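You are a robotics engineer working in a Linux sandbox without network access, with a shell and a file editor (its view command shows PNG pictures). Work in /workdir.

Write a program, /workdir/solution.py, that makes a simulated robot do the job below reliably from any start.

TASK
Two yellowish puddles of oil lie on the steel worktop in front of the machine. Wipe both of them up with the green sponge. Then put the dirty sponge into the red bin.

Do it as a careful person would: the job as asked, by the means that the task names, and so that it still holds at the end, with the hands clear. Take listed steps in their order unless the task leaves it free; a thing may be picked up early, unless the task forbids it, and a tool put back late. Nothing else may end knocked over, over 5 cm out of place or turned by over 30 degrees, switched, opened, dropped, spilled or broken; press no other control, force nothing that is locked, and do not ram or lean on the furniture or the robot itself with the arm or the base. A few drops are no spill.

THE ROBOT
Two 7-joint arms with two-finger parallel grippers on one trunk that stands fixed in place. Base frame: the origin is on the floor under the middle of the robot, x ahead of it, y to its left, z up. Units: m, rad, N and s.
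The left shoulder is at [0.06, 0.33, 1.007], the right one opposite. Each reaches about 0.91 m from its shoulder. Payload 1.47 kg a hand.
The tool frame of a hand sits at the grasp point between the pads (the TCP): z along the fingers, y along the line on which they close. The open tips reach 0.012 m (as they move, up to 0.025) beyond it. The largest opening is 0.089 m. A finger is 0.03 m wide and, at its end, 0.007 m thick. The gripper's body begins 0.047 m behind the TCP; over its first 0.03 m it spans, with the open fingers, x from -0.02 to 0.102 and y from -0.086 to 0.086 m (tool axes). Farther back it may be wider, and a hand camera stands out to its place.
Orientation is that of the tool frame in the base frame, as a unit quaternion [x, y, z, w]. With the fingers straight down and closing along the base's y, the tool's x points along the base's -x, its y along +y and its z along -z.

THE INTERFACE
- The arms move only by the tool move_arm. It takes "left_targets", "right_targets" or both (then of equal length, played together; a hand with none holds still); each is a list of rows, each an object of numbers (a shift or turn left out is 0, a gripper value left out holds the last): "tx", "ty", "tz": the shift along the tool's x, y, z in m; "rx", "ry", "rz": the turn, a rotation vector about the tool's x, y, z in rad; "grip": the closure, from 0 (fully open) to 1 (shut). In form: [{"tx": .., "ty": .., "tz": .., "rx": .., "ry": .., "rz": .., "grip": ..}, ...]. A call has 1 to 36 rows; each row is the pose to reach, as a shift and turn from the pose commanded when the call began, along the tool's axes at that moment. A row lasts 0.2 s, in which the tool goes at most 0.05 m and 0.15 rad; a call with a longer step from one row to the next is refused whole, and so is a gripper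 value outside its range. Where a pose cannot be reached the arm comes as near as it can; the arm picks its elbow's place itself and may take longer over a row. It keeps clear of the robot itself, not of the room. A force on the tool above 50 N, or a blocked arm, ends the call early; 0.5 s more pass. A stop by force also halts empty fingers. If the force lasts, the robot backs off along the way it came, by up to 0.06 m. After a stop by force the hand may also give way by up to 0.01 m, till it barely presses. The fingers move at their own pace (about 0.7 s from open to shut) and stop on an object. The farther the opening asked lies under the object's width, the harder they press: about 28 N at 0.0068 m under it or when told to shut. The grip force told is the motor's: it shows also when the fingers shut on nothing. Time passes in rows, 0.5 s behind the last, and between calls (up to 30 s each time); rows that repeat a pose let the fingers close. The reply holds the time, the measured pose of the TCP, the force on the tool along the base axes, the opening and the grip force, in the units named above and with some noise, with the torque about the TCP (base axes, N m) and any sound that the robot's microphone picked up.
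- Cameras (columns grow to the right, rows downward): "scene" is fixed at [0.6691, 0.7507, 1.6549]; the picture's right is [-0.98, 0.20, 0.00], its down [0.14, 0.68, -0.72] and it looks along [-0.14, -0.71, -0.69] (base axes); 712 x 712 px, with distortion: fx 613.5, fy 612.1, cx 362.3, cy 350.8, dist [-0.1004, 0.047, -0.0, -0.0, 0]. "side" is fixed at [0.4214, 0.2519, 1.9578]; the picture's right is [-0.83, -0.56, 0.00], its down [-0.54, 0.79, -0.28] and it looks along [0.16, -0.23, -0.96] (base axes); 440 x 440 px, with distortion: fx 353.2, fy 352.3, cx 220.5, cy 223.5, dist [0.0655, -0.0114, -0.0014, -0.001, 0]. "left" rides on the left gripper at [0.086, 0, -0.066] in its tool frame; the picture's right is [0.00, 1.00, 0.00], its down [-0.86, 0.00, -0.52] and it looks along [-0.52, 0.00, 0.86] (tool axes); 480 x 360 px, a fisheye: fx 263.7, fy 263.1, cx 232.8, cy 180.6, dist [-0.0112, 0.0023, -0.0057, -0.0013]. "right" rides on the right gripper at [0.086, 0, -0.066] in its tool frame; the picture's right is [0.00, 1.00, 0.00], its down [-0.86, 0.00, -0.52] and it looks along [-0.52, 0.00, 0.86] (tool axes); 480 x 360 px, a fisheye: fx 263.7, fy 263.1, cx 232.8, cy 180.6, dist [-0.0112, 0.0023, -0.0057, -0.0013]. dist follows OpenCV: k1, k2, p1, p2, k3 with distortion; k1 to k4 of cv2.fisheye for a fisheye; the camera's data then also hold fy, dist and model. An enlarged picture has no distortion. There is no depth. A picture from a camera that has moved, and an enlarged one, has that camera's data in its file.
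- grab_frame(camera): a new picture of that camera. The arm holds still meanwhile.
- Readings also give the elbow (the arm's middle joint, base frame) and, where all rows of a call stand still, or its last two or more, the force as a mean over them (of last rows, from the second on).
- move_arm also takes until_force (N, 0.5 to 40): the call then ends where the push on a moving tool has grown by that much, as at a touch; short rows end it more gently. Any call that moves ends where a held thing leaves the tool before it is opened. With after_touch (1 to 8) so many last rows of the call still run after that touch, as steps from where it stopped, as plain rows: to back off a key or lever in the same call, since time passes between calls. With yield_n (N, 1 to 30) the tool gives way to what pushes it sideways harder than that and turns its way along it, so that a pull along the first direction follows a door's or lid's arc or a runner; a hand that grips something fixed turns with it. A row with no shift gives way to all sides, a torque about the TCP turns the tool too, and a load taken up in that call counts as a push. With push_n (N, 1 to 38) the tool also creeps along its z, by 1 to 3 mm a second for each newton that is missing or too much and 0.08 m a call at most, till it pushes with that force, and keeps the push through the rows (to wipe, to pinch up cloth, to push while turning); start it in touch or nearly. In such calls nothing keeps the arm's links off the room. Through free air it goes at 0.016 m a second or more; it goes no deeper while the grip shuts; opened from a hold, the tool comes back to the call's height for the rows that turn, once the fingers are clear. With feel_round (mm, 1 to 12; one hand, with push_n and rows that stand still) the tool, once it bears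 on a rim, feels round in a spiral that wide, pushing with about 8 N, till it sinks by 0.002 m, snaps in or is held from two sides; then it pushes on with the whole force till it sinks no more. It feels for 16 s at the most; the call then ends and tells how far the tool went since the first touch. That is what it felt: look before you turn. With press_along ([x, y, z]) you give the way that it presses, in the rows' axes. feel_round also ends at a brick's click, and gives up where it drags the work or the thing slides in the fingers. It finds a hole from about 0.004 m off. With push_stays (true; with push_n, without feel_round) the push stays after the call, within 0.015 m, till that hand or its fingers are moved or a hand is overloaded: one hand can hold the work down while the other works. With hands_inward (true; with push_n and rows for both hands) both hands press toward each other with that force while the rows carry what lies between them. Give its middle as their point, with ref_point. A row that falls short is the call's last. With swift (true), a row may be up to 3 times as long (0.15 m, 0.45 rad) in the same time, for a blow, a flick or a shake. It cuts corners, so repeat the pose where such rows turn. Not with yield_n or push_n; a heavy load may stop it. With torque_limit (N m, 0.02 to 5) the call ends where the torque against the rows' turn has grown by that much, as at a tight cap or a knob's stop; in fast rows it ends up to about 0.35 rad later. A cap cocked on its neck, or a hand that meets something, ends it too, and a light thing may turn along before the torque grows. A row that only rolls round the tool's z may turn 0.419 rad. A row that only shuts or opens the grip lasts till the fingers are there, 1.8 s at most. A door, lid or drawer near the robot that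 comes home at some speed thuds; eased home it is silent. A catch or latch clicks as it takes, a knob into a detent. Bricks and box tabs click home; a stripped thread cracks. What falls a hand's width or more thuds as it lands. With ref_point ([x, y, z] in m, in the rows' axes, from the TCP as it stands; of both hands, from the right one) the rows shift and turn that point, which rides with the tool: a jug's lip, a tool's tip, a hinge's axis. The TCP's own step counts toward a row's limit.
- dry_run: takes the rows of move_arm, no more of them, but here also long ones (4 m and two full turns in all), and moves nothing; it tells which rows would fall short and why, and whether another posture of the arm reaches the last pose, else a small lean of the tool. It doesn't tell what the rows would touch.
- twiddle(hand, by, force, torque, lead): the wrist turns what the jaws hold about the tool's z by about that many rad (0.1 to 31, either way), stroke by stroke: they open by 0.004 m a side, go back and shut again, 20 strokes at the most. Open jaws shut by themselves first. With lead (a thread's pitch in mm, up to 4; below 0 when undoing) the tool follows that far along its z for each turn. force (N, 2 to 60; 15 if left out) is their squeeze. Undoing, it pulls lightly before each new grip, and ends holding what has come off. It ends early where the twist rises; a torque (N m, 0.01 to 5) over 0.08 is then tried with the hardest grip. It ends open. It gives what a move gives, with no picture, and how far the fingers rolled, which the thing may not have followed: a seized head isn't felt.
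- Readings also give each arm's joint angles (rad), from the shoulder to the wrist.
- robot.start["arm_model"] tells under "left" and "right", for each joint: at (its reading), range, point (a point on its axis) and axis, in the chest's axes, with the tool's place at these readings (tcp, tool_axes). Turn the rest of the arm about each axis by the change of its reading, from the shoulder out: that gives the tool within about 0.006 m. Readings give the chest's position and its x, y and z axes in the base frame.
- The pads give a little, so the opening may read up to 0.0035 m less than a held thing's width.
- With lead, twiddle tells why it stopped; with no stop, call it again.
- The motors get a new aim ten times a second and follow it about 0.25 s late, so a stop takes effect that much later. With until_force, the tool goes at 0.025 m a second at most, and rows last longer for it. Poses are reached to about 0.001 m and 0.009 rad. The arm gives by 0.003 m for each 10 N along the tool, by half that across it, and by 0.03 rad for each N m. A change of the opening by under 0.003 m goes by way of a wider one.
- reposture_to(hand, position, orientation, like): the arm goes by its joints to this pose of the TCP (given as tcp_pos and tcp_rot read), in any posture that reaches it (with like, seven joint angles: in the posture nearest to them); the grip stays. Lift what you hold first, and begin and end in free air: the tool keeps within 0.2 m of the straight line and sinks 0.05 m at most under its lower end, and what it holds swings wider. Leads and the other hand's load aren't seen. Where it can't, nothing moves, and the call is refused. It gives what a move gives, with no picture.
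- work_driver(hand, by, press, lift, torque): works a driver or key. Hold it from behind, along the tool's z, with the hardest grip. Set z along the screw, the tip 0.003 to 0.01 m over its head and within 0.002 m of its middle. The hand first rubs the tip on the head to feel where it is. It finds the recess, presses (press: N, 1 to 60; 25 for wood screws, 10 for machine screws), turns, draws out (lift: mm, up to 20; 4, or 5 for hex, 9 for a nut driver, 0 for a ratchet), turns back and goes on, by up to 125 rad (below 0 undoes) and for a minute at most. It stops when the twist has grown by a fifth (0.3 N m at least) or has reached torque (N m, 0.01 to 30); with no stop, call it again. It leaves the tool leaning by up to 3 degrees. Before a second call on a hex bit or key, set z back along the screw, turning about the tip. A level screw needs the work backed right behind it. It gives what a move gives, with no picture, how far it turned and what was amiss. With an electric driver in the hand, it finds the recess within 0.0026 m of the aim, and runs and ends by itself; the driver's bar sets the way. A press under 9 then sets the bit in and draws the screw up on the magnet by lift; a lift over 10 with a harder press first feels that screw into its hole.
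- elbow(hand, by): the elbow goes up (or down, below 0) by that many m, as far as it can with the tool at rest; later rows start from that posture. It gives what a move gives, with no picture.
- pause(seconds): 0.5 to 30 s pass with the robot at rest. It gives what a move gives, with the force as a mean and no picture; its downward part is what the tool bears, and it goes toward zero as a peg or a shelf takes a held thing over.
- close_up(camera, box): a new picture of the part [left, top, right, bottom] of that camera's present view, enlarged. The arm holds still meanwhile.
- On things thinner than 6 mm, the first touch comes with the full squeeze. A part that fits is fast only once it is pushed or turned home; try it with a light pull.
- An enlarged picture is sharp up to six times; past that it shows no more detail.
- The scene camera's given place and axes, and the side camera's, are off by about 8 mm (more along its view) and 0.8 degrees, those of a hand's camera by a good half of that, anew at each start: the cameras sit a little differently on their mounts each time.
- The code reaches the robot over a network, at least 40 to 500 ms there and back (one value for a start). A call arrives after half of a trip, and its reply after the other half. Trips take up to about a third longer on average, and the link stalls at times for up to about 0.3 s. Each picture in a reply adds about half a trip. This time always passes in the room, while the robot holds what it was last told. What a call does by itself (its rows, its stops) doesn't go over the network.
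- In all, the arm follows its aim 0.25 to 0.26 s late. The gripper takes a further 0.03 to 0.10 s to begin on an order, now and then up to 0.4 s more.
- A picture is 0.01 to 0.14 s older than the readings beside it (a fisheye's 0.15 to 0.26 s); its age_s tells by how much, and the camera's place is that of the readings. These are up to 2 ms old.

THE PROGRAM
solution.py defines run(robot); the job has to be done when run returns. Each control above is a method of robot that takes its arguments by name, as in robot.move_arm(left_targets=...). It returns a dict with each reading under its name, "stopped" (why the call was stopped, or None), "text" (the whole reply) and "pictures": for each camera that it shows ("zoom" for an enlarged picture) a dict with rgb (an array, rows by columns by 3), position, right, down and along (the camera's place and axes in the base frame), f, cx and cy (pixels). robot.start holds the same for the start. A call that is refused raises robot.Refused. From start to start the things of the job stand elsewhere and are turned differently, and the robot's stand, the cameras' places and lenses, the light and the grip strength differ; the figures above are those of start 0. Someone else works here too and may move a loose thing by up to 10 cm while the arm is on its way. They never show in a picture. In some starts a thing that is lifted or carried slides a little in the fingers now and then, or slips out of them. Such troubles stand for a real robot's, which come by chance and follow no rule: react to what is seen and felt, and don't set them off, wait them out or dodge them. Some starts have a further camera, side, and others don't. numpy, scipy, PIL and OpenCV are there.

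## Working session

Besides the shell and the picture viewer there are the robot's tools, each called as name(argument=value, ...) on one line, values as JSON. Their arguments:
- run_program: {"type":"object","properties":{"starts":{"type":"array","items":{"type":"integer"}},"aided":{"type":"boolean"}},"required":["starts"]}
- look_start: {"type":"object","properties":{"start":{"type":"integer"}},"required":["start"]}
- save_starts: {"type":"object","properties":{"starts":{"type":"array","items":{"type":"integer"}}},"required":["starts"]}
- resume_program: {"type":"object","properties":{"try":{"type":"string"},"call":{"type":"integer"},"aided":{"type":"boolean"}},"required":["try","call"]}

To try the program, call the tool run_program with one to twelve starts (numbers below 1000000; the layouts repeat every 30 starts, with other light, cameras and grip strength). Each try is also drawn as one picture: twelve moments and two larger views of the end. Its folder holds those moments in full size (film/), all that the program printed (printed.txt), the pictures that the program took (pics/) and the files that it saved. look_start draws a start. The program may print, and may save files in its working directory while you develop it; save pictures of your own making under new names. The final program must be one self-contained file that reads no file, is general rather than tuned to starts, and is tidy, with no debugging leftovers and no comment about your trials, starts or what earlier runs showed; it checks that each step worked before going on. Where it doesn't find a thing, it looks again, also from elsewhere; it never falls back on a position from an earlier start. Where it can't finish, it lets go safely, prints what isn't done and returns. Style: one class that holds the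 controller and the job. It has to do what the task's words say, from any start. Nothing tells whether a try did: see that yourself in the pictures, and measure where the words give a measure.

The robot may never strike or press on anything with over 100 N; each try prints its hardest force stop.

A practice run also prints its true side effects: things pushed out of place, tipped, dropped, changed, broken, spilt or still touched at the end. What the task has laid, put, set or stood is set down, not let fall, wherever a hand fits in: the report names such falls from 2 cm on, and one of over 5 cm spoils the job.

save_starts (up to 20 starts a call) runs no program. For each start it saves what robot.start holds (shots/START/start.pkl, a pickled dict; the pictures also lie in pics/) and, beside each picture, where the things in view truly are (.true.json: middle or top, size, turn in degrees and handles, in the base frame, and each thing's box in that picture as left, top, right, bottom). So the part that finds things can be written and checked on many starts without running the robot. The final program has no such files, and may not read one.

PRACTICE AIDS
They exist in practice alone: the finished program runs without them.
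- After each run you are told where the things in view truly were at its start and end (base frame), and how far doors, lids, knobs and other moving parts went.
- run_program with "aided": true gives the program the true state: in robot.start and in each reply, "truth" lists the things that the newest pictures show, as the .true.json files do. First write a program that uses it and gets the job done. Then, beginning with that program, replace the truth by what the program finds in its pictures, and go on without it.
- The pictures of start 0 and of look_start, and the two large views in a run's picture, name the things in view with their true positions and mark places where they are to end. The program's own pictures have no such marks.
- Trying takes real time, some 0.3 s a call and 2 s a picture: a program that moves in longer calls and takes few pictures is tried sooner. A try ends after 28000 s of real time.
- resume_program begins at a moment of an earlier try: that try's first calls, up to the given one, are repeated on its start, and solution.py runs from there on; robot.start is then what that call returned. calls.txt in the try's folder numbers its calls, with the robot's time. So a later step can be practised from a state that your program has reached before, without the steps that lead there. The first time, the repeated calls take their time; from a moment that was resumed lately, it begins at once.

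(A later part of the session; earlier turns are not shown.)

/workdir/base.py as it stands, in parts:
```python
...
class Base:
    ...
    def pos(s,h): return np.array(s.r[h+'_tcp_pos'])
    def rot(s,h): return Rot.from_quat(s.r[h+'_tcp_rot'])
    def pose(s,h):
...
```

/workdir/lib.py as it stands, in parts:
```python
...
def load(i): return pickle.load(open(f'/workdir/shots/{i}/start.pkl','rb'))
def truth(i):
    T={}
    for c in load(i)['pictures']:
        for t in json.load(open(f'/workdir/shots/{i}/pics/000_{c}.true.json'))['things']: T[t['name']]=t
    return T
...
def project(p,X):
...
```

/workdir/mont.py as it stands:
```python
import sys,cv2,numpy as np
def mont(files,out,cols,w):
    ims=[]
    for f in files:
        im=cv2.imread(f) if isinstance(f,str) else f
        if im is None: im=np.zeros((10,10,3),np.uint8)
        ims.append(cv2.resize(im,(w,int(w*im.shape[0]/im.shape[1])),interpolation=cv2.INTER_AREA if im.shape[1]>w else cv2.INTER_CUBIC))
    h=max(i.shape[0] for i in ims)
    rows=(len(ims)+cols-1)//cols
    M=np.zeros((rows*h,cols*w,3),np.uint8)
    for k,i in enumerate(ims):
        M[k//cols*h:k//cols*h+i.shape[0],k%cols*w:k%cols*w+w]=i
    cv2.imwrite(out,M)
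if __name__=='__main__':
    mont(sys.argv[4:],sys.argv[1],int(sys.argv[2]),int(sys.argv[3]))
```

```bash
cd /workdir; cat > perc0.py <<'E'
from lib import *
from scipy.optimize import least_squares
from mont import mont
TOP=.82
def rays(p,uv):
    uv=np.asarray(uv,float).reshape(-1,1,2);K=np.array([[p['f'],0,p['cx']],[0,p.get('fy',p['f']),p['cy']],[0,0,1]])
    k=np.array(p.get('dist',np.zeros(5)),float)
    ab=(cv2.fisheye.undistortPoints if p.get('model')=='fisheye' else cv2.undistortPoints)(uv,K,k).reshape(-1,2)
    d=np.c_[ab,np.ones(len(ab))]@np.array([p['right'],p['down'],p['along']])
    return d/np.linalg.norm(d,axis=1,keepdims=True)
def mask(p,col):
    r,g,b=cv2.GaussianBlur(p['rgb'].astype(np.float32),(0,0),.7).transpose(2,0,1)
    m=(r>1.4*g+6)&(r>1.3*b+6) if col=='r' else (g>1.17*r+3)&(g>1.12*b+3)
    return cv2.morphologyEx(m.astype(np.uint8),cv2.MORPH_OPEN,np.ones((2,2)))
ANG=np.linspace(0,2*np.pi,72,endpoint=False);DIR=np.c_[np.cos(ANG),np.sin(ANG)]
def corners(size,rad):
    a=np.radians([0,30,60,90])
    return np.array([(sx*(size[0]/2-rad+rad*np.cos(t)),sy*(size[1]/2-rad+rad*np.sin(t)),z) for sx in(1,-1) for sy in(1,-1) for t in a for z in(0,size[2])])
def fit(p,uv,size,rad,free=False):
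    d=rays(p,uv);ax=d.mean(0);ax/=np.linalg.norm(ax);u=np.cross(ax,[1,0,0]);u/=np.linalg.norm(u);B=np.array([u,np.cross(ax,u),ax])
    def sup(d):
        e=d@B.T;return (e[:,:2]/e[:,2:]@DIR.T).max(0)
    o=np.array(p['position']);h=sup(d);C=corners(size,rad);dist=(TOP+size[2]/2-o[2])/ax[2];c0=o+ax*dist
    def res(v):
        c,s=np.cos(v[2]),np.sin(v[2]);X=C@np.array([[c,s,0],[-s,c,0],[0,0,1]])+[v[0],v[1],TOP+(v[3] if free else 0)]
        return (sup(X-o)-h)*dist
    r=min((least_squares(res,[*c0[:2],a]+[0]*free,loss='cauchy',f_scale=.002) for a in np.arange(4)*np.pi/4),key=lambda r:r.cost)
    return r.x,np.sqrt(np.mean(r.fun**2)),r.fun.mean()
if __name__=='__main__':
  E={};ims=[]
  for i in range(20):
    s=load(i);T=truth(i)
    for c,p in s['pictures'].items():
        line=f'{i} {c:6s}'
        vis=p['rgb'][:,:,::-1].copy()
        for name,col,size,rad in(('sponge','g',(.09,.06,.032),.008),('reject bin','r',(.235,.15,.125),.006)):
            m=mask(p,col);n,L,st,_=cv2.connectedComponentsWithStats(m);t=T[name];uv=project(p,t['centre']).round().astype(int)
            for k in cv2.findContours(m,0,1)[0]: cv2.polylines(vis,[k],1,(0,255,255) if col=='r' else (255,0,255))
            if not(0<=uv[0]<m.shape[1] and 0<=uv[1]<m.shape[0]) or not L[uv[1],uv[0]]: line+=' '*44;continue
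            k=max(cv2.findContours((L==L[uv[1],uv[0]]).astype(np.uint8),0,1)[0],key=len)[:,0]
            v,rms,mean=fit(p,k,size,rad)
            if name=='sponge':
                cc=np.array(t['corners']);e=max([cc[1,:2]-cc[0,:2],cc[2,:2]-cc[1,:2]],key=np.linalg.norm);ty=np.arctan2(e[1],e[0])
            else: ty=np.radians(t['yaw']+90)
            e=[*(1000*(v[:2]-t['centre'][:2])),np.degrees((v[2]-ty+np.pi/2)%np.pi-np.pi/2),rms*1000,mean*1000]
            line+=' | %s %5.1f %5.1f %5.1f rms %4.1f m %4.1f'%(col,*e)
        print(line)
        if c in('left','right') and i<10: ims.append(vis)
  mont(ims,'m1.png',4,480)
E
python3 perc0.py
```

```text
0 scene  | g  13.6  14.5  -0.1 rms  0.4 m -0.1 | r  12.0  14.5   3.7 rms  5.9 m  4.2
0 right  | g   9.5   3.9  11.0 rms  3.0 m  2.2 | r  18.3  -4.3  -1.4 rms  5.2 m  3.6
0 left   | g   0.1  -1.1   0.0 rms  1.7 m  1.3 | r  13.7 -35.5  79.1 rms 16.2 m -1.0
0 side   | g   7.4  -4.1   0.0 rms  1.2 m  1.0 | r  11.0 -14.6  -1.4 rms  4.8 m  3.6
1 scene  | g   3.9  21.9  -1.4 rms  0.6 m -0.2 | r  -2.6   7.0  -0.9 rms  8.1 m  4.4
1 right  | g  23.7  11.5  -2.2 rms  4.0 m  2.6 | r  19.1  -6.4  -0.8 rms  5.2 m  3.3
1 left   | g  11.1   3.4  -6.4 rms  3.9 m  2.7                                            
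1 side   | g   4.2   7.0   0.8 rms  1.1 m  1.0 | r   6.9  12.5   0.9 rms 13.3 m  8.6
2 scene  | g   4.5  12.2  -0.9 rms  1.0 m -0.9 | r  -1.5   1.7   0.7 rms  4.2 m  2.8
2 right  | g   5.6   5.4  -0.5 rms  1.2 m  0.8 | r  13.7 -13.1  -1.8 rms  1.5 m -0.0
2 left   | g   0.4   0.7  -0.7 rms  2.0 m  1.7                                            
2 side   | g -13.7   7.4   0.3 rms  0.5 m -0.2 | r  -9.3   9.4   0.6 rms 11.0 m  7.3
3 scene  | g  19.2  38.2   0.3 rms  0.7 m -0.3 | r  18.0  28.8   0.2 rms  5.2 m  3.8
3 right  | g   7.7  -1.0  -5.1 rms  2.4 m  1.6 | r  17.7  -7.9  -0.1 rms  2.9 m  2.1
3 left   | g  12.5  11.9  -8.2 rms  7.2 m  4.4                                            
3 side   | g   3.7  -3.5   0.9 rms  0.5 m -0.1 | r  11.7  -7.3   0.5 rms  9.7 m  5.5
4 scene  | g -13.7  -1.9  -0.1 rms  0.6 m -0.1 | r  -9.4  -9.4   2.6 rms  4.9 m  3.1
4 right  | g  13.9  17.4   1.1 rms  3.7 m  2.7 | r  12.4  -1.1  -1.2 rms  2.5 m  1.7
4 left                                                                                          
4 side   | g   8.2   1.8   0.5 rms  4.5 m  3.5 | r   4.0 -10.2   7.3 rms 14.5 m 10.0
5 scene  | g   5.8  -4.5   1.3 rms  2.3 m  1.8 | r   7.1  -7.2  -0.1 rms 11.2 m  6.8
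5 right  | g   5.0   0.8   7.4 rms  4.1 m  2.8 | r   6.7   3.6   1.6 rms  5.3 m  3.4
5 left                                                                                          
5 side   | g  -7.4   5.1  -9.3 rms  4.8 m  3.8 | r   0.7  -6.5  -6.3 rms 12.0 m  8.1
6 scene  | g  -2.2   9.0   0.3 rms  1.5 m  1.1 | r  -4.7  10.0  -0.9 rms  3.9 m  3.1
6 right  | g   0.5  -4.4  -2.6 rms  4.8 m  3.4 | r   9.1  -7.1   2.4 rms  5.0 m  3.6
6 left   | g   9.3   5.9   0.7 rms  1.1 m  0.8 | r   7.5  -8.6  -2.6 rms 37.6 m 19.8
6 side   | g   9.0  10.2   1.2 rms  3.4 m  2.6 | r  13.1  13.0  -0.5 rms  6.6 m  4.9
7 scene  | g   6.6   1.6   0.4 rms  0.7 m  0.5 | r   2.5  -9.4  -1.2 rms  6.3 m  4.8
7 right  | g   4.9  15.5   0.2 rms  1.4 m  1.1 | r  12.8   8.6   1.3 rms  4.2 m  3.0
7 left   | g  -2.2   4.0  -0.7 rms  1.3 m  1.1                                            
7 side   | g   8.6  -0.1   1.7 rms  3.9 m  3.0 | r   8.9   3.2   0.2 rms  4.4 m  3.3
8 scene  | g   1.1  -4.9  -0.7 rms  1.4 m  0.9 | r   4.3   4.8   1.5 rms  5.2 m  3.6
8 right  | g   1.5  11.0   3.4 rms  1.6 m  1.1 | r   7.5   0.1  -0.8 rms 11.8 m  5.8
8 left   | g  -2.9  -2.4  -0.6 rms  1.3 m  0.9                                            
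8 side   | g -14.3  13.2   0.3 rms  0.5 m  0.3 | r -17.6   4.1   4.4 rms  9.3 m  6.5
9 scene  | g  12.9   2.0   0.8 rms  0.7 m  0.5 | r  19.7  -9.2  -1.0 rms  4.5 m  3.4
9 right  | g   2.7   5.2  -5.0 rms  4.6 m  3.3 | r   7.6  -2.3  -2.0 rms  7.4 m  4.9
9 left   | g   2.5   0.5  -1.3 rms  1.4 m  1.2 | r  19.3 -24.9  -5.4 rms 45.7 m 27.8
9 side   | g  10.9  -1.4   1.5 rms  4.2 m  3.2 | r   7.2  -3.7   1.9 rms  4.9 m  3.5
10 scene  | g  -7.4  10.6   1.7 rms  1.1 m  0.3 | r  -0.1   3.8   1.6 rms  6.5 m  3.5
10 right  | g   3.8   7.2   2.8 rms  1.7 m  1.3 | r  13.8  -4.1   0.8 rms 11.7 m  5.2
10 left   | g   2.5 -10.0   0.4 rms  1.2 m  1.0 | r   9.1 -19.8  -0.1 rms 37.3 m 22.0
10 side   | g  18.5   9.7   1.6 rms  2.2 m  1.8 | r  25.6   1.1   8.8 rms 13.0 m  9.5
11 scene  | g   7.1 -10.2  -0.6 rms  1.0 m -0.9 | r   1.9 -35.3  -0.9 rms  2.8 m  1.1
11 right  | g   5.1   1.2  -3.6 rms  3.8 m  2.6                                            
11 left   | g   4.3 -11.7   2.2 rms  2.1 m  1.6                                            
11 side   | g   9.4  -0.5  -2.3 rms  3.1 m  2.5 | r   6.3 -26.9   1.8 rms 15.8 m  9.9
12 scene  | g  -6.3  21.2   0.1 rms  0.9 m -0.8 | r  -5.9  19.1  -2.8 rms  6.8 m  4.6
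12 right  | g   5.7   1.7   7.0 rms  2.2 m  1.5 | r  12.8  -4.2   1.8 rms 10.2 m  5.5
12 left                                                                                          
12 side   | g  -4.3  -2.1  -2.1 rms  3.4 m  2.7 | r  -6.7 -13.3  -3.8 rms 13.8 m  9.9
13 scene  | g  18.7  -3.2   1.7 rms  0.9 m -0.6 | r  28.4 -10.7  -1.8 rms  3.4 m  2.7
13 right  | g  13.3   7.3   0.3 rms  4.5 m  3.3 | r  14.6  -4.0   1.4 rms  4.9 m  3.1
13 left   | g   3.7   1.6   1.5 rms  2.4 m  1.9 | r  12.0  -1.1   3.0 rms 27.1 m 14.5
13 side   | g  -4.4  -7.9  -0.8 rms  1.9 m  1.8 | r  -3.3 -15.5  -4.1 rms 12.6 m  8.9
14 scene  | g   7.8  -1.6  -0.4 rms  0.5 m -0.1 | r   8.7   1.9   3.1 rms  8.1 m  5.2
14 right  | g   7.2   7.7  -2.9 rms  5.9 m  4.0 | r  12.6  -0.3  -1.0 rms  5.5 m  4.0
14 left   | g   7.8  -0.9  -3.2 rms  3.5 m  2.5 | r  16.0  -3.2  -0.1 rms  6.2 m  4.3
14 side   | g  -3.2   8.3  -2.0 rms  1.4 m  1.3 | r -10.6  -4.3   0.5 rms  8.7 m  5.7
15 scene  | g  -2.4  -7.8  -1.7 rms  0.9 m -0.8 | r -11.7 -17.6  -0.7 rms  3.8 m  2.9
15 right  | g   8.8  -2.9  -1.3 rms  1.5 m  1.2 | r  11.5  -7.0   0.0 rms  5.8 m  4.0
15 left   | g   3.6  -0.5   1.2 rms  0.6 m  0.0 | r  12.1 -12.7   2.7 rms 12.1 m  5.2
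15 side   | g   7.6   0.5   0.2 rms  1.1 m  0.8 | r  -7.0 -11.9  -0.3 rms 10.4 m  6.3
16 scene  | g  -9.7  50.6   0.1 rms  1.0 m  0.3 | r  -6.0  18.7   0.1 rms  3.8 m  2.4
16 right  | g   3.1  -1.0  -4.5 rms  6.1 m  4.3 | r   3.7  -4.9  -0.3 rms  9.9 m  5.8
16 left   | g   7.7  -2.7  -2.2 rms  1.6 m  1.1                                            
16 side   | g   3.5   1.0   2.3 rms  3.9 m  3.0 | r  -0.5 -19.9   4.8 rms 11.5 m  8.3
17 scene  | g  -6.0 -19.3   3.0 rms  3.2 m  2.5 | r   1.7   4.5  -0.3 rms  9.0 m  6.8
17 right  | g   2.6  -5.5   3.5 rms  3.6 m  2.6 | r  13.9  -5.4   1.2 rms  9.8 m  6.4
17 left   | g  -2.8  -0.2   0.4 rms  1.6 m  1.4 | r  10.8 -19.3   0.4 rms 22.6 m 10.6
17 side   | g  10.8   6.8   0.4 rms  0.6 m  0.4 | r -11.5  14.8   9.4 rms 20.9 m 13.9
18 scene  | g  -2.5   6.8   1.9 rms  1.1 m  0.7 | r   3.4   1.9   0.5 rms  9.9 m  5.8
18 right  | g  -4.9   2.4   2.5 rms  3.4 m  2.4 | r   2.4  -2.1   1.4 rms  5.4 m  4.0
18 left                                                                                          
18 side   | g   4.7   1.4   0.1 rms  1.1 m  1.0 | r   4.8   2.6  -0.3 rms 10.1 m  7.1
19 scene  | g -13.0  23.4  -0.7 rms  1.0 m  0.3 | r -17.7  13.9  -1.1 rms  2.1 m -0.3
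19 right  | g  -5.6  -5.5   5.0 rms  2.3 m  1.8 | r   7.4  -5.8  -0.5 rms  4.4 m  3.1
19 left   | g  -4.3   2.1   0.0 rms  0.9 m  0.3 | r   5.8  -9.8   0.5 rms  3.9 m  2.8
19 side   | g  -4.3  -1.8   0.8 rms  1.4 m  1.2 | r -13.7 -15.7  -0.1 rms  8.9 m  6.2
```

View /workdir/m1.png

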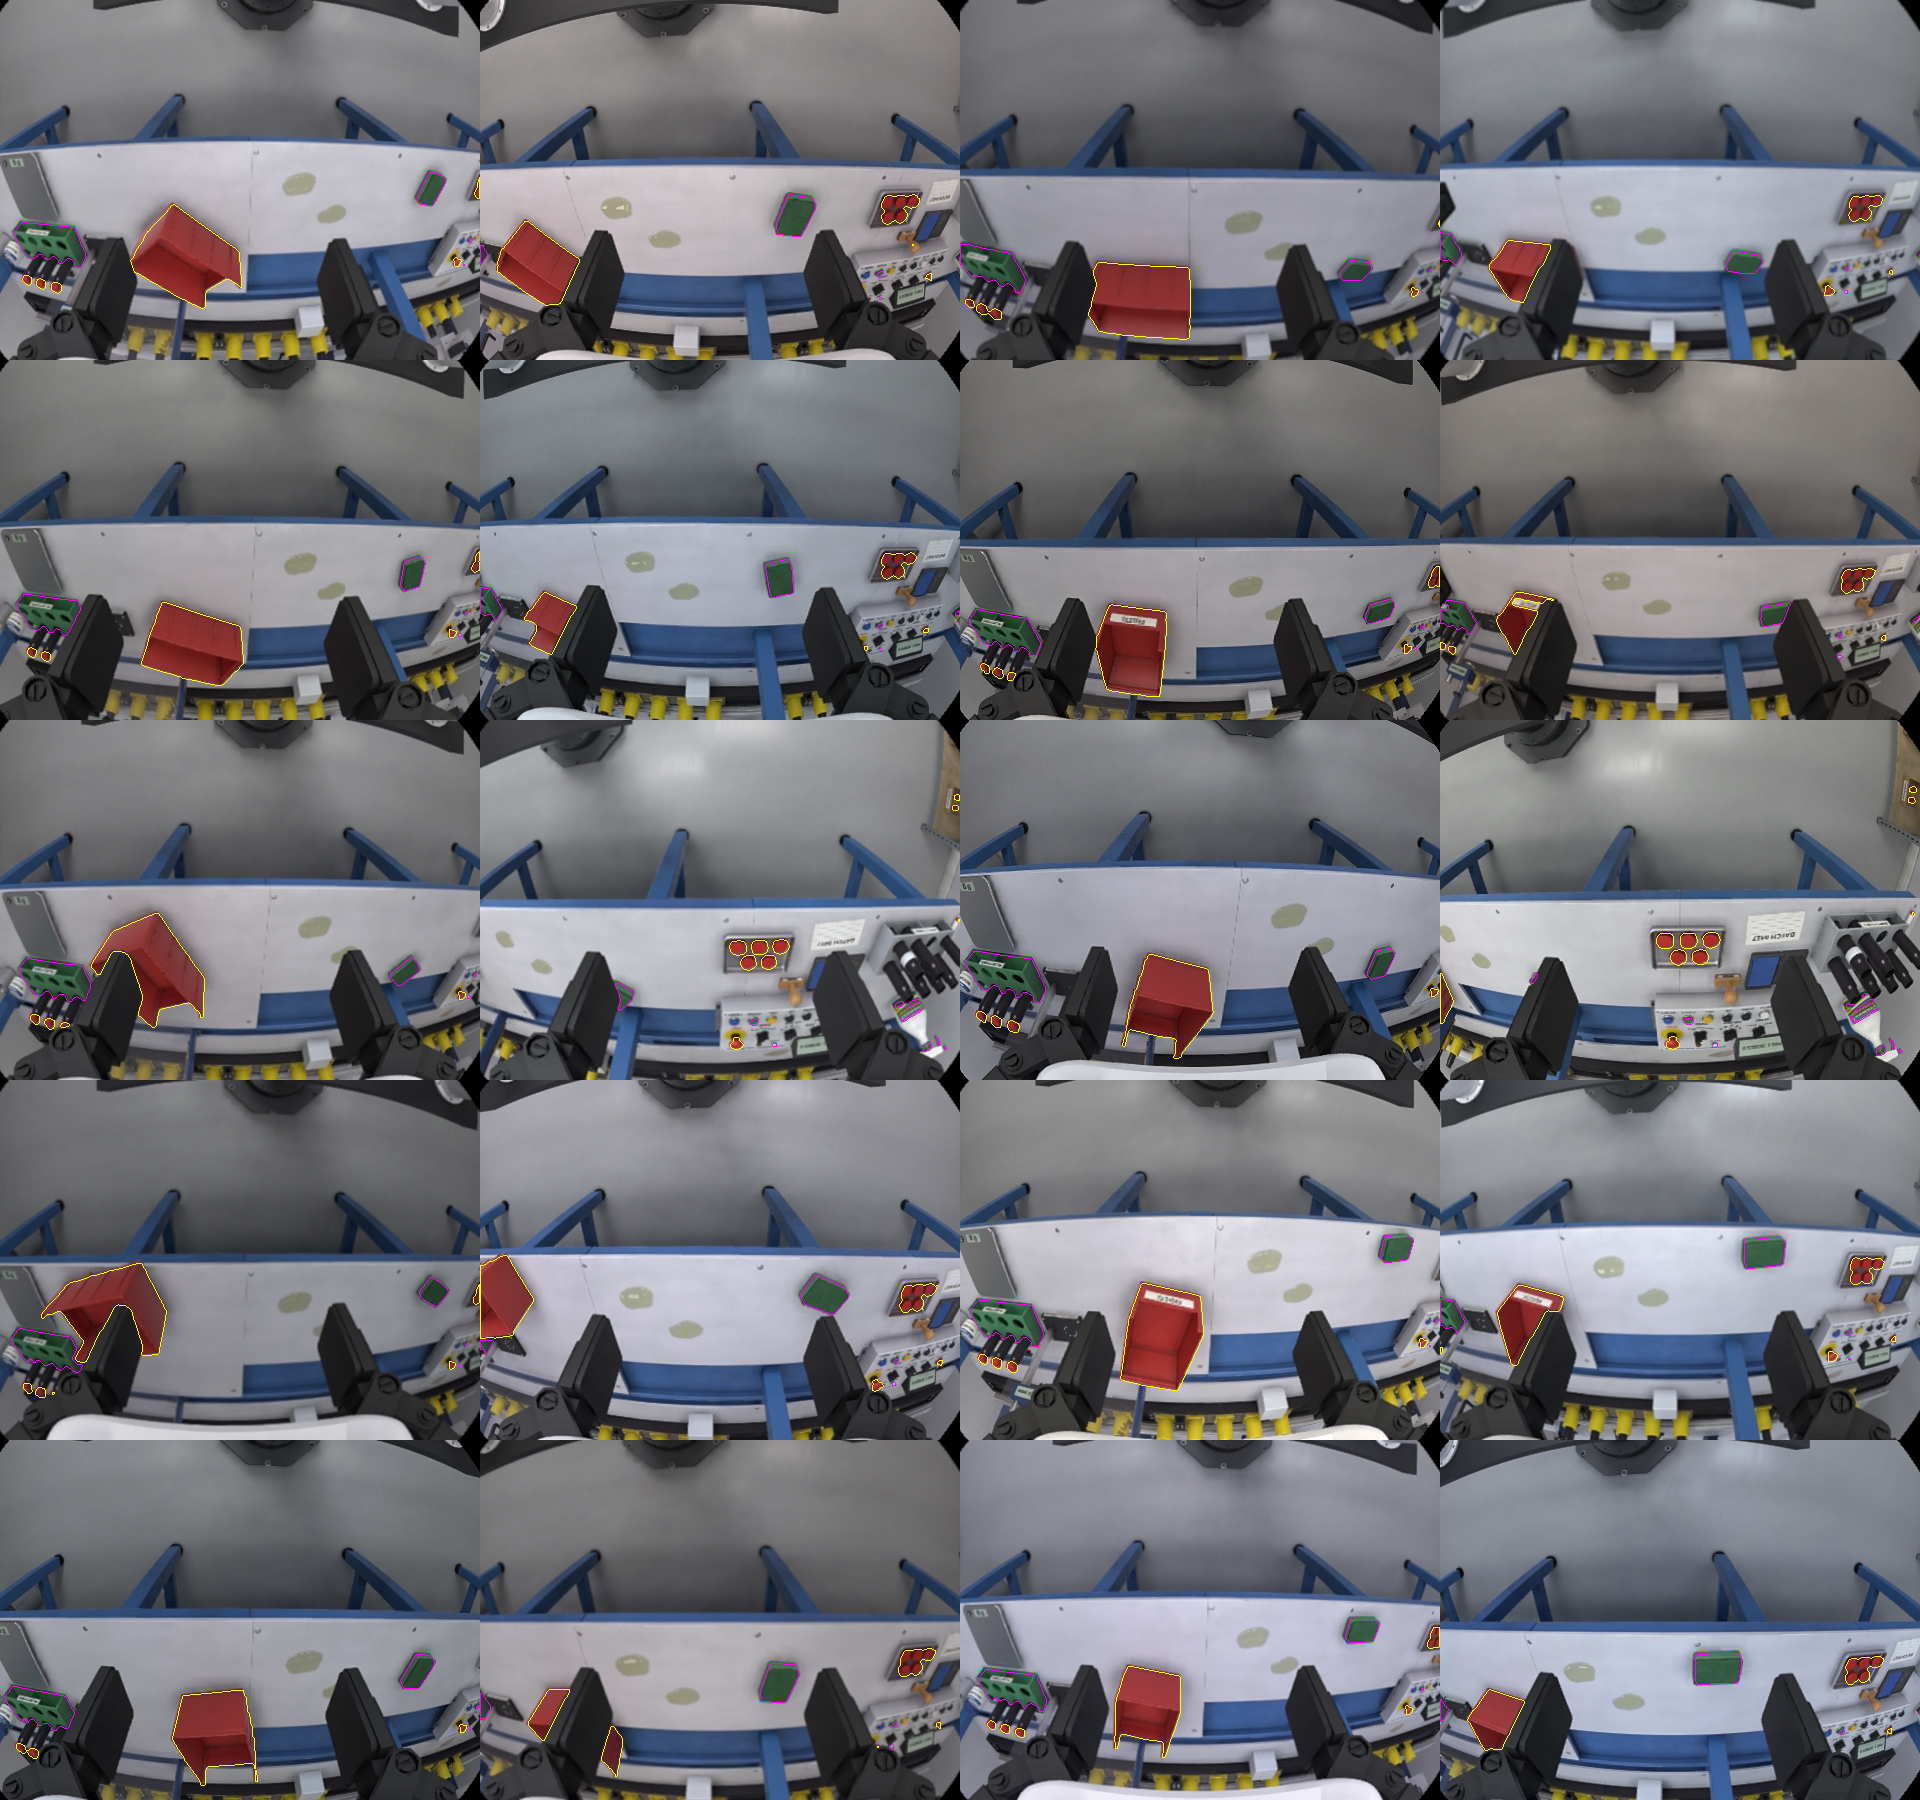

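```bash
cd /workdir; cat > perc1.py <<'E'
from perc0 import *
from scipy.spatial.transform import Rotation as Rot
for i in range(20):
    s=load(i);l=f'{i}'
    for h in('left','right'):
        p=s['pictures'][h];R=Rot.from_quat(s[h+'_tcp_rot']).inv()
        l+=f" {(1000*R.apply(p['position']-s[h+'_tcp_pos'])).round(1)} {R.apply(p['along']).round(3)} f{p['f']:.0f}"
    print(l)
def corners2(q):
    a=np.radians([0,30,60,90]);rad=q[5]
    return np.array([(sx*(L/2-rad+rad*np.cos(t)),sy*(W/2-rad+rad*np.sin(t)),z) for sx in(1,-1) for sy in(1,-1) for t in a for L,W,z in((q[0],q[1],q[4]),(q[2],q[3],q[6]))])
obs=[]
for i in range(20):
    s=load(i);t=truth(i)['reject bin']
    for c in('scene','right','side'):
        p=s['pictures'][c];m=mask(p,'r');n,L,st,_=cv2.connectedComponentsWithStats(m);k=1+st[1:,4].argmax()
        k=max(cv2.findContours((L==k).astype(np.uint8),0,1)[0],key=len)[:,0]
        d=rays(p,k);ax=d.mean(0);ax/=np.linalg.norm(ax);u=np.cross(ax,[1,0,0]);u/=np.linalg.norm(u);B=np.array([u,np.cross(ax,u),ax])
        e=d@B.T;obs.append((np.array(p['position']),B,(e[:,:2]/e[:,2:]@DIR.T).max(0),t,c,p['f']))
def res(q):
    out=[]
    for o,B,h,t,c,f in obs:
        a=np.radians(t['yaw']+90);cc,s=np.cos(a),np.sin(a);X=corners2(q)@np.array([[cc,s,0],[-s,cc,0],[0,0,1]])+[*t['centre'][:2],TOP]
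        e=(X-o)@B.T;dist=e[:,2].mean();r=((e[:,:2]/e[:,2:]@DIR.T).max(0)-h+q[7+('scene','right','side').index(c)]/f)*dist
        out.append(r-DIR@np.linalg.lstsq(DIR,r,rcond=None)[0])
    return np.concatenate(out)
r=least_squares(res,[.235,.15,.235,.15,.125,.006,0,0,0,0],loss='cauchy',f_scale=.002,x_scale=[.001]*7+[1]*3);print(r.x.round(4));print(np.median(np.abs(r.fun)),np.sqrt((r.fun.reshape(20,3,-1)**2).mean(2)).round(4).T)
E
python3 perc1.py
```

```text
0 [ 87.4  -0.8 -65.8] [-0.516 -0.001  0.856] f264 [ 85.3   0.1 -67. ] [-0.516 -0.002  0.857] f264
1 [ 87.   -0.5 -66.4] [-0.517  0.002  0.856] f264 [ 85.6  -0.3 -66.9] [-0.517  0.002  0.856] f264
2 [ 86.5   0.9 -66.2] [-0.517 -0.001  0.856] f264 [ 86.6  -0.4 -66.4] [-0.517 -0.001  0.856] f264
3 [ 85.6   0.  -65.8] [-0.516  0.001  0.857] f264 [ 87.1   0.1 -67. ] [-0.515  0.001  0.857] f264
4 [ 86.1  -0.6 -65.9] [-0.516  0.     0.856] f264 [ 86.6   0.8 -66.9] [-0.516 -0.     0.856] f264
5 [ 85.8  -0.5 -66. ] [-0.517  0.     0.856] f264 [ 86.6   0.6 -66.6] [-0.517  0.     0.856] f264
6 [ 87.4   0.3 -65.9] [-0.517  0.001  0.856] f264 [ 85.9  -0.3 -66.6] [-0.517  0.001  0.856] f264
7 [ 85.2   0.5 -66.1] [-0.515  0.     0.857] f264 [ 87.4   0.2 -66.9] [-0.516 -0.001  0.857] f264
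8 [ 86.8   0.3 -66.1] [-0.518 -0.001  0.856] f264 [ 86.2  -0.5 -66.7] [-0.517 -0.001  0.856] f264
9 [ 86.7   0.8 -65.8] [-0.517 -0.     0.856] f264 [ 86.8  -0.5 -66.7] [-0.517 -0.     0.856] f264
10 [ 86.1  -0.8 -66.3] [-0.517 -0.001  0.856] f264 [ 86.6   1.  -66.6] [-0.517 -0.001  0.856] f264
11 [ 85.6  -0.7 -65.9] [-0.519 -0.001  0.855] f264 [ 87.    0.7 -66.6] [-0.519 -0.001  0.855] f264
12 [ 87.5  -0.4 -66.1] [-0.518  0.     0.856] f264 [ 85.5  -0.1 -66.9] [-0.516 -0.     0.856] f264
13 [ 85.3  -0.3 -65.9] [-0.518  0.001  0.856] f264 [ 87.1   0.7 -66.6] [-0.518  0.001  0.856] f264
14 [ 86.2  -1.1 -65.7] [-0.517  0.     0.856] f264 [ 86.2   0.9 -67. ] [-0.517  0.     0.856] f264
15 [ 85.7  -0.8 -66.2] [-0.518 -0.001  0.856] f264 [ 86.5   0.9 -66.9] [-0.518 -0.001  0.856] f264
16 [ 86.3  -0.8 -65.9] [-0.518  0.     0.855] f264 [ 86.3   0.5 -66.8] [-0.518  0.001  0.856] f264
17 [ 86.2  -0.7 -66. ] [-0.517 -0.002  0.856] f264 [ 86.2   0.5 -67.2] [-0.517 -0.002  0.856] f264
18 [ 85.5   0.3 -66. ] [-0.517  0.     0.856] f264 [ 86.9   0.  -66.4] [-0.518  0.001  0.856] f264
19 [ 87.4   1.  -66.2] [-0.516  0.001  0.856] f264 [ 86.4  -0.8 -66.8] [-0.516  0.002  0.856] f264
[ 0.2356  0.1509  0.222   0.139   0.114   0.0083 -0.0055  0.4757  0.1801
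 -0.7441]
0.001493076366924453 [[0.0012 0.0032 0.0017 0.0013 0.002  0.0045 0.0013 0.002  0.0012 0.0012
  0.0026 0.0019 0.0009 0.0015 0.002  0.0011 0.0023 0.0039 0.0039 0.0036]
 [0.0028 0.0045 0.0029 0.0009 0.0017 0.0011 0.0014 0.001  0.0086 0.0014
  0.009  0.0023 0.0071 0.0015 0.0014 0.0014 0.0063 0.0052 0.0015 0.0015]
 [0.0036 0.003  0.0029 0.0036 0.0044 0.0025 0.0007 0.0015 0.0028 0.0014
  0.004  0.0057 0.005  0.0049 0.0016 0.0022 0.0017 0.0083 0.0017 0.0016]]
```

```bash
cd /workdir; cat >> perc1.py <<'E'
def res2(q):
    q=np.r_[q[:6],0,q[6:]];out=[]
    for o,B,h,t,c,f in obs:
        a=np.radians(t['yaw']+90);cc,s=np.cos(a),np.sin(a);X=(corners2(q)+[q[10],0,0])@np.array([[cc,s,0],[-s,cc,0],[0,0,1]])+[*t['centre'][:2],TOP]
        e=(X-o)@B.T;dist=e[:,2].mean();r=((e[:,:2]/e[:,2:]@DIR.T).max(0)-h+q[7+('scene','right','side').index(c)]/f)*dist
        tr=np.linalg.lstsq(DIR,r,rcond=None)[0];out+=[r-DIR@tr,tr*(.6 if c=='right' else .2)]
    return np.concatenate(out)
r=least_squares(res2,[.235,.15,.235,.15,.125,.006,0,0,0,0],loss='cauchy',f_scale=.002,x_scale=[.001]*6+[1]*3+[.001]);print(r.x.round(4))
ims=[]
for i,c in((1,'scene'),(6,'scene'),(15,'scene'),(14,'scene'),(3,'right'),(2,'right'),(8,'right'),(1,'right')):
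    p=load(i)['pictures'][c];t=truth(i)['reject bin'];a=np.radians(t['yaw']+90);cc,s=np.cos(a),np.sin(a)
    C=np.array([(x*.1175,y*.075,z) for z in(0,.125) for x,y in((1,1),(1,-1),(-1,-1),(-1,1))])@np.array([[cc,s,0],[-s,cc,0],[0,0,1]])+[*t['centre'][:2],TOP]
    uv=project(p,C);c0=uv.mean(0);hh=np.ptp(uv,axis=0).max()/2+15;k=250/hh
    im=cv2.warpAffine(p['rgb'][:,:,::-1],np.array([[k,0,250-k*c0[0]],[0,k,250-k*c0[1]]]),(500,500),flags=cv2.INTER_CUBIC)
    for a,b in[(j,(j+1)%4) for j in range(4)]+[(4+j,4+(j+1)%4) for j in range(4)]+[(j,j+4) for j in range(4)]:
        cv2.polylines(im,[((project(p,np.linspace(C[a],C[b],10))-c0)*k+250).astype(np.int32)],0,(0,255,255))
    ims.append(im)
mont(ims,'m1.png',4,500)
E
python3 perc1.py | tail -2
```

```text
[ 0.2335  0.1492  0.22    0.1371  0.1192  0.0076  0.7641  0.357  -0.6143
 -0.0019]
```

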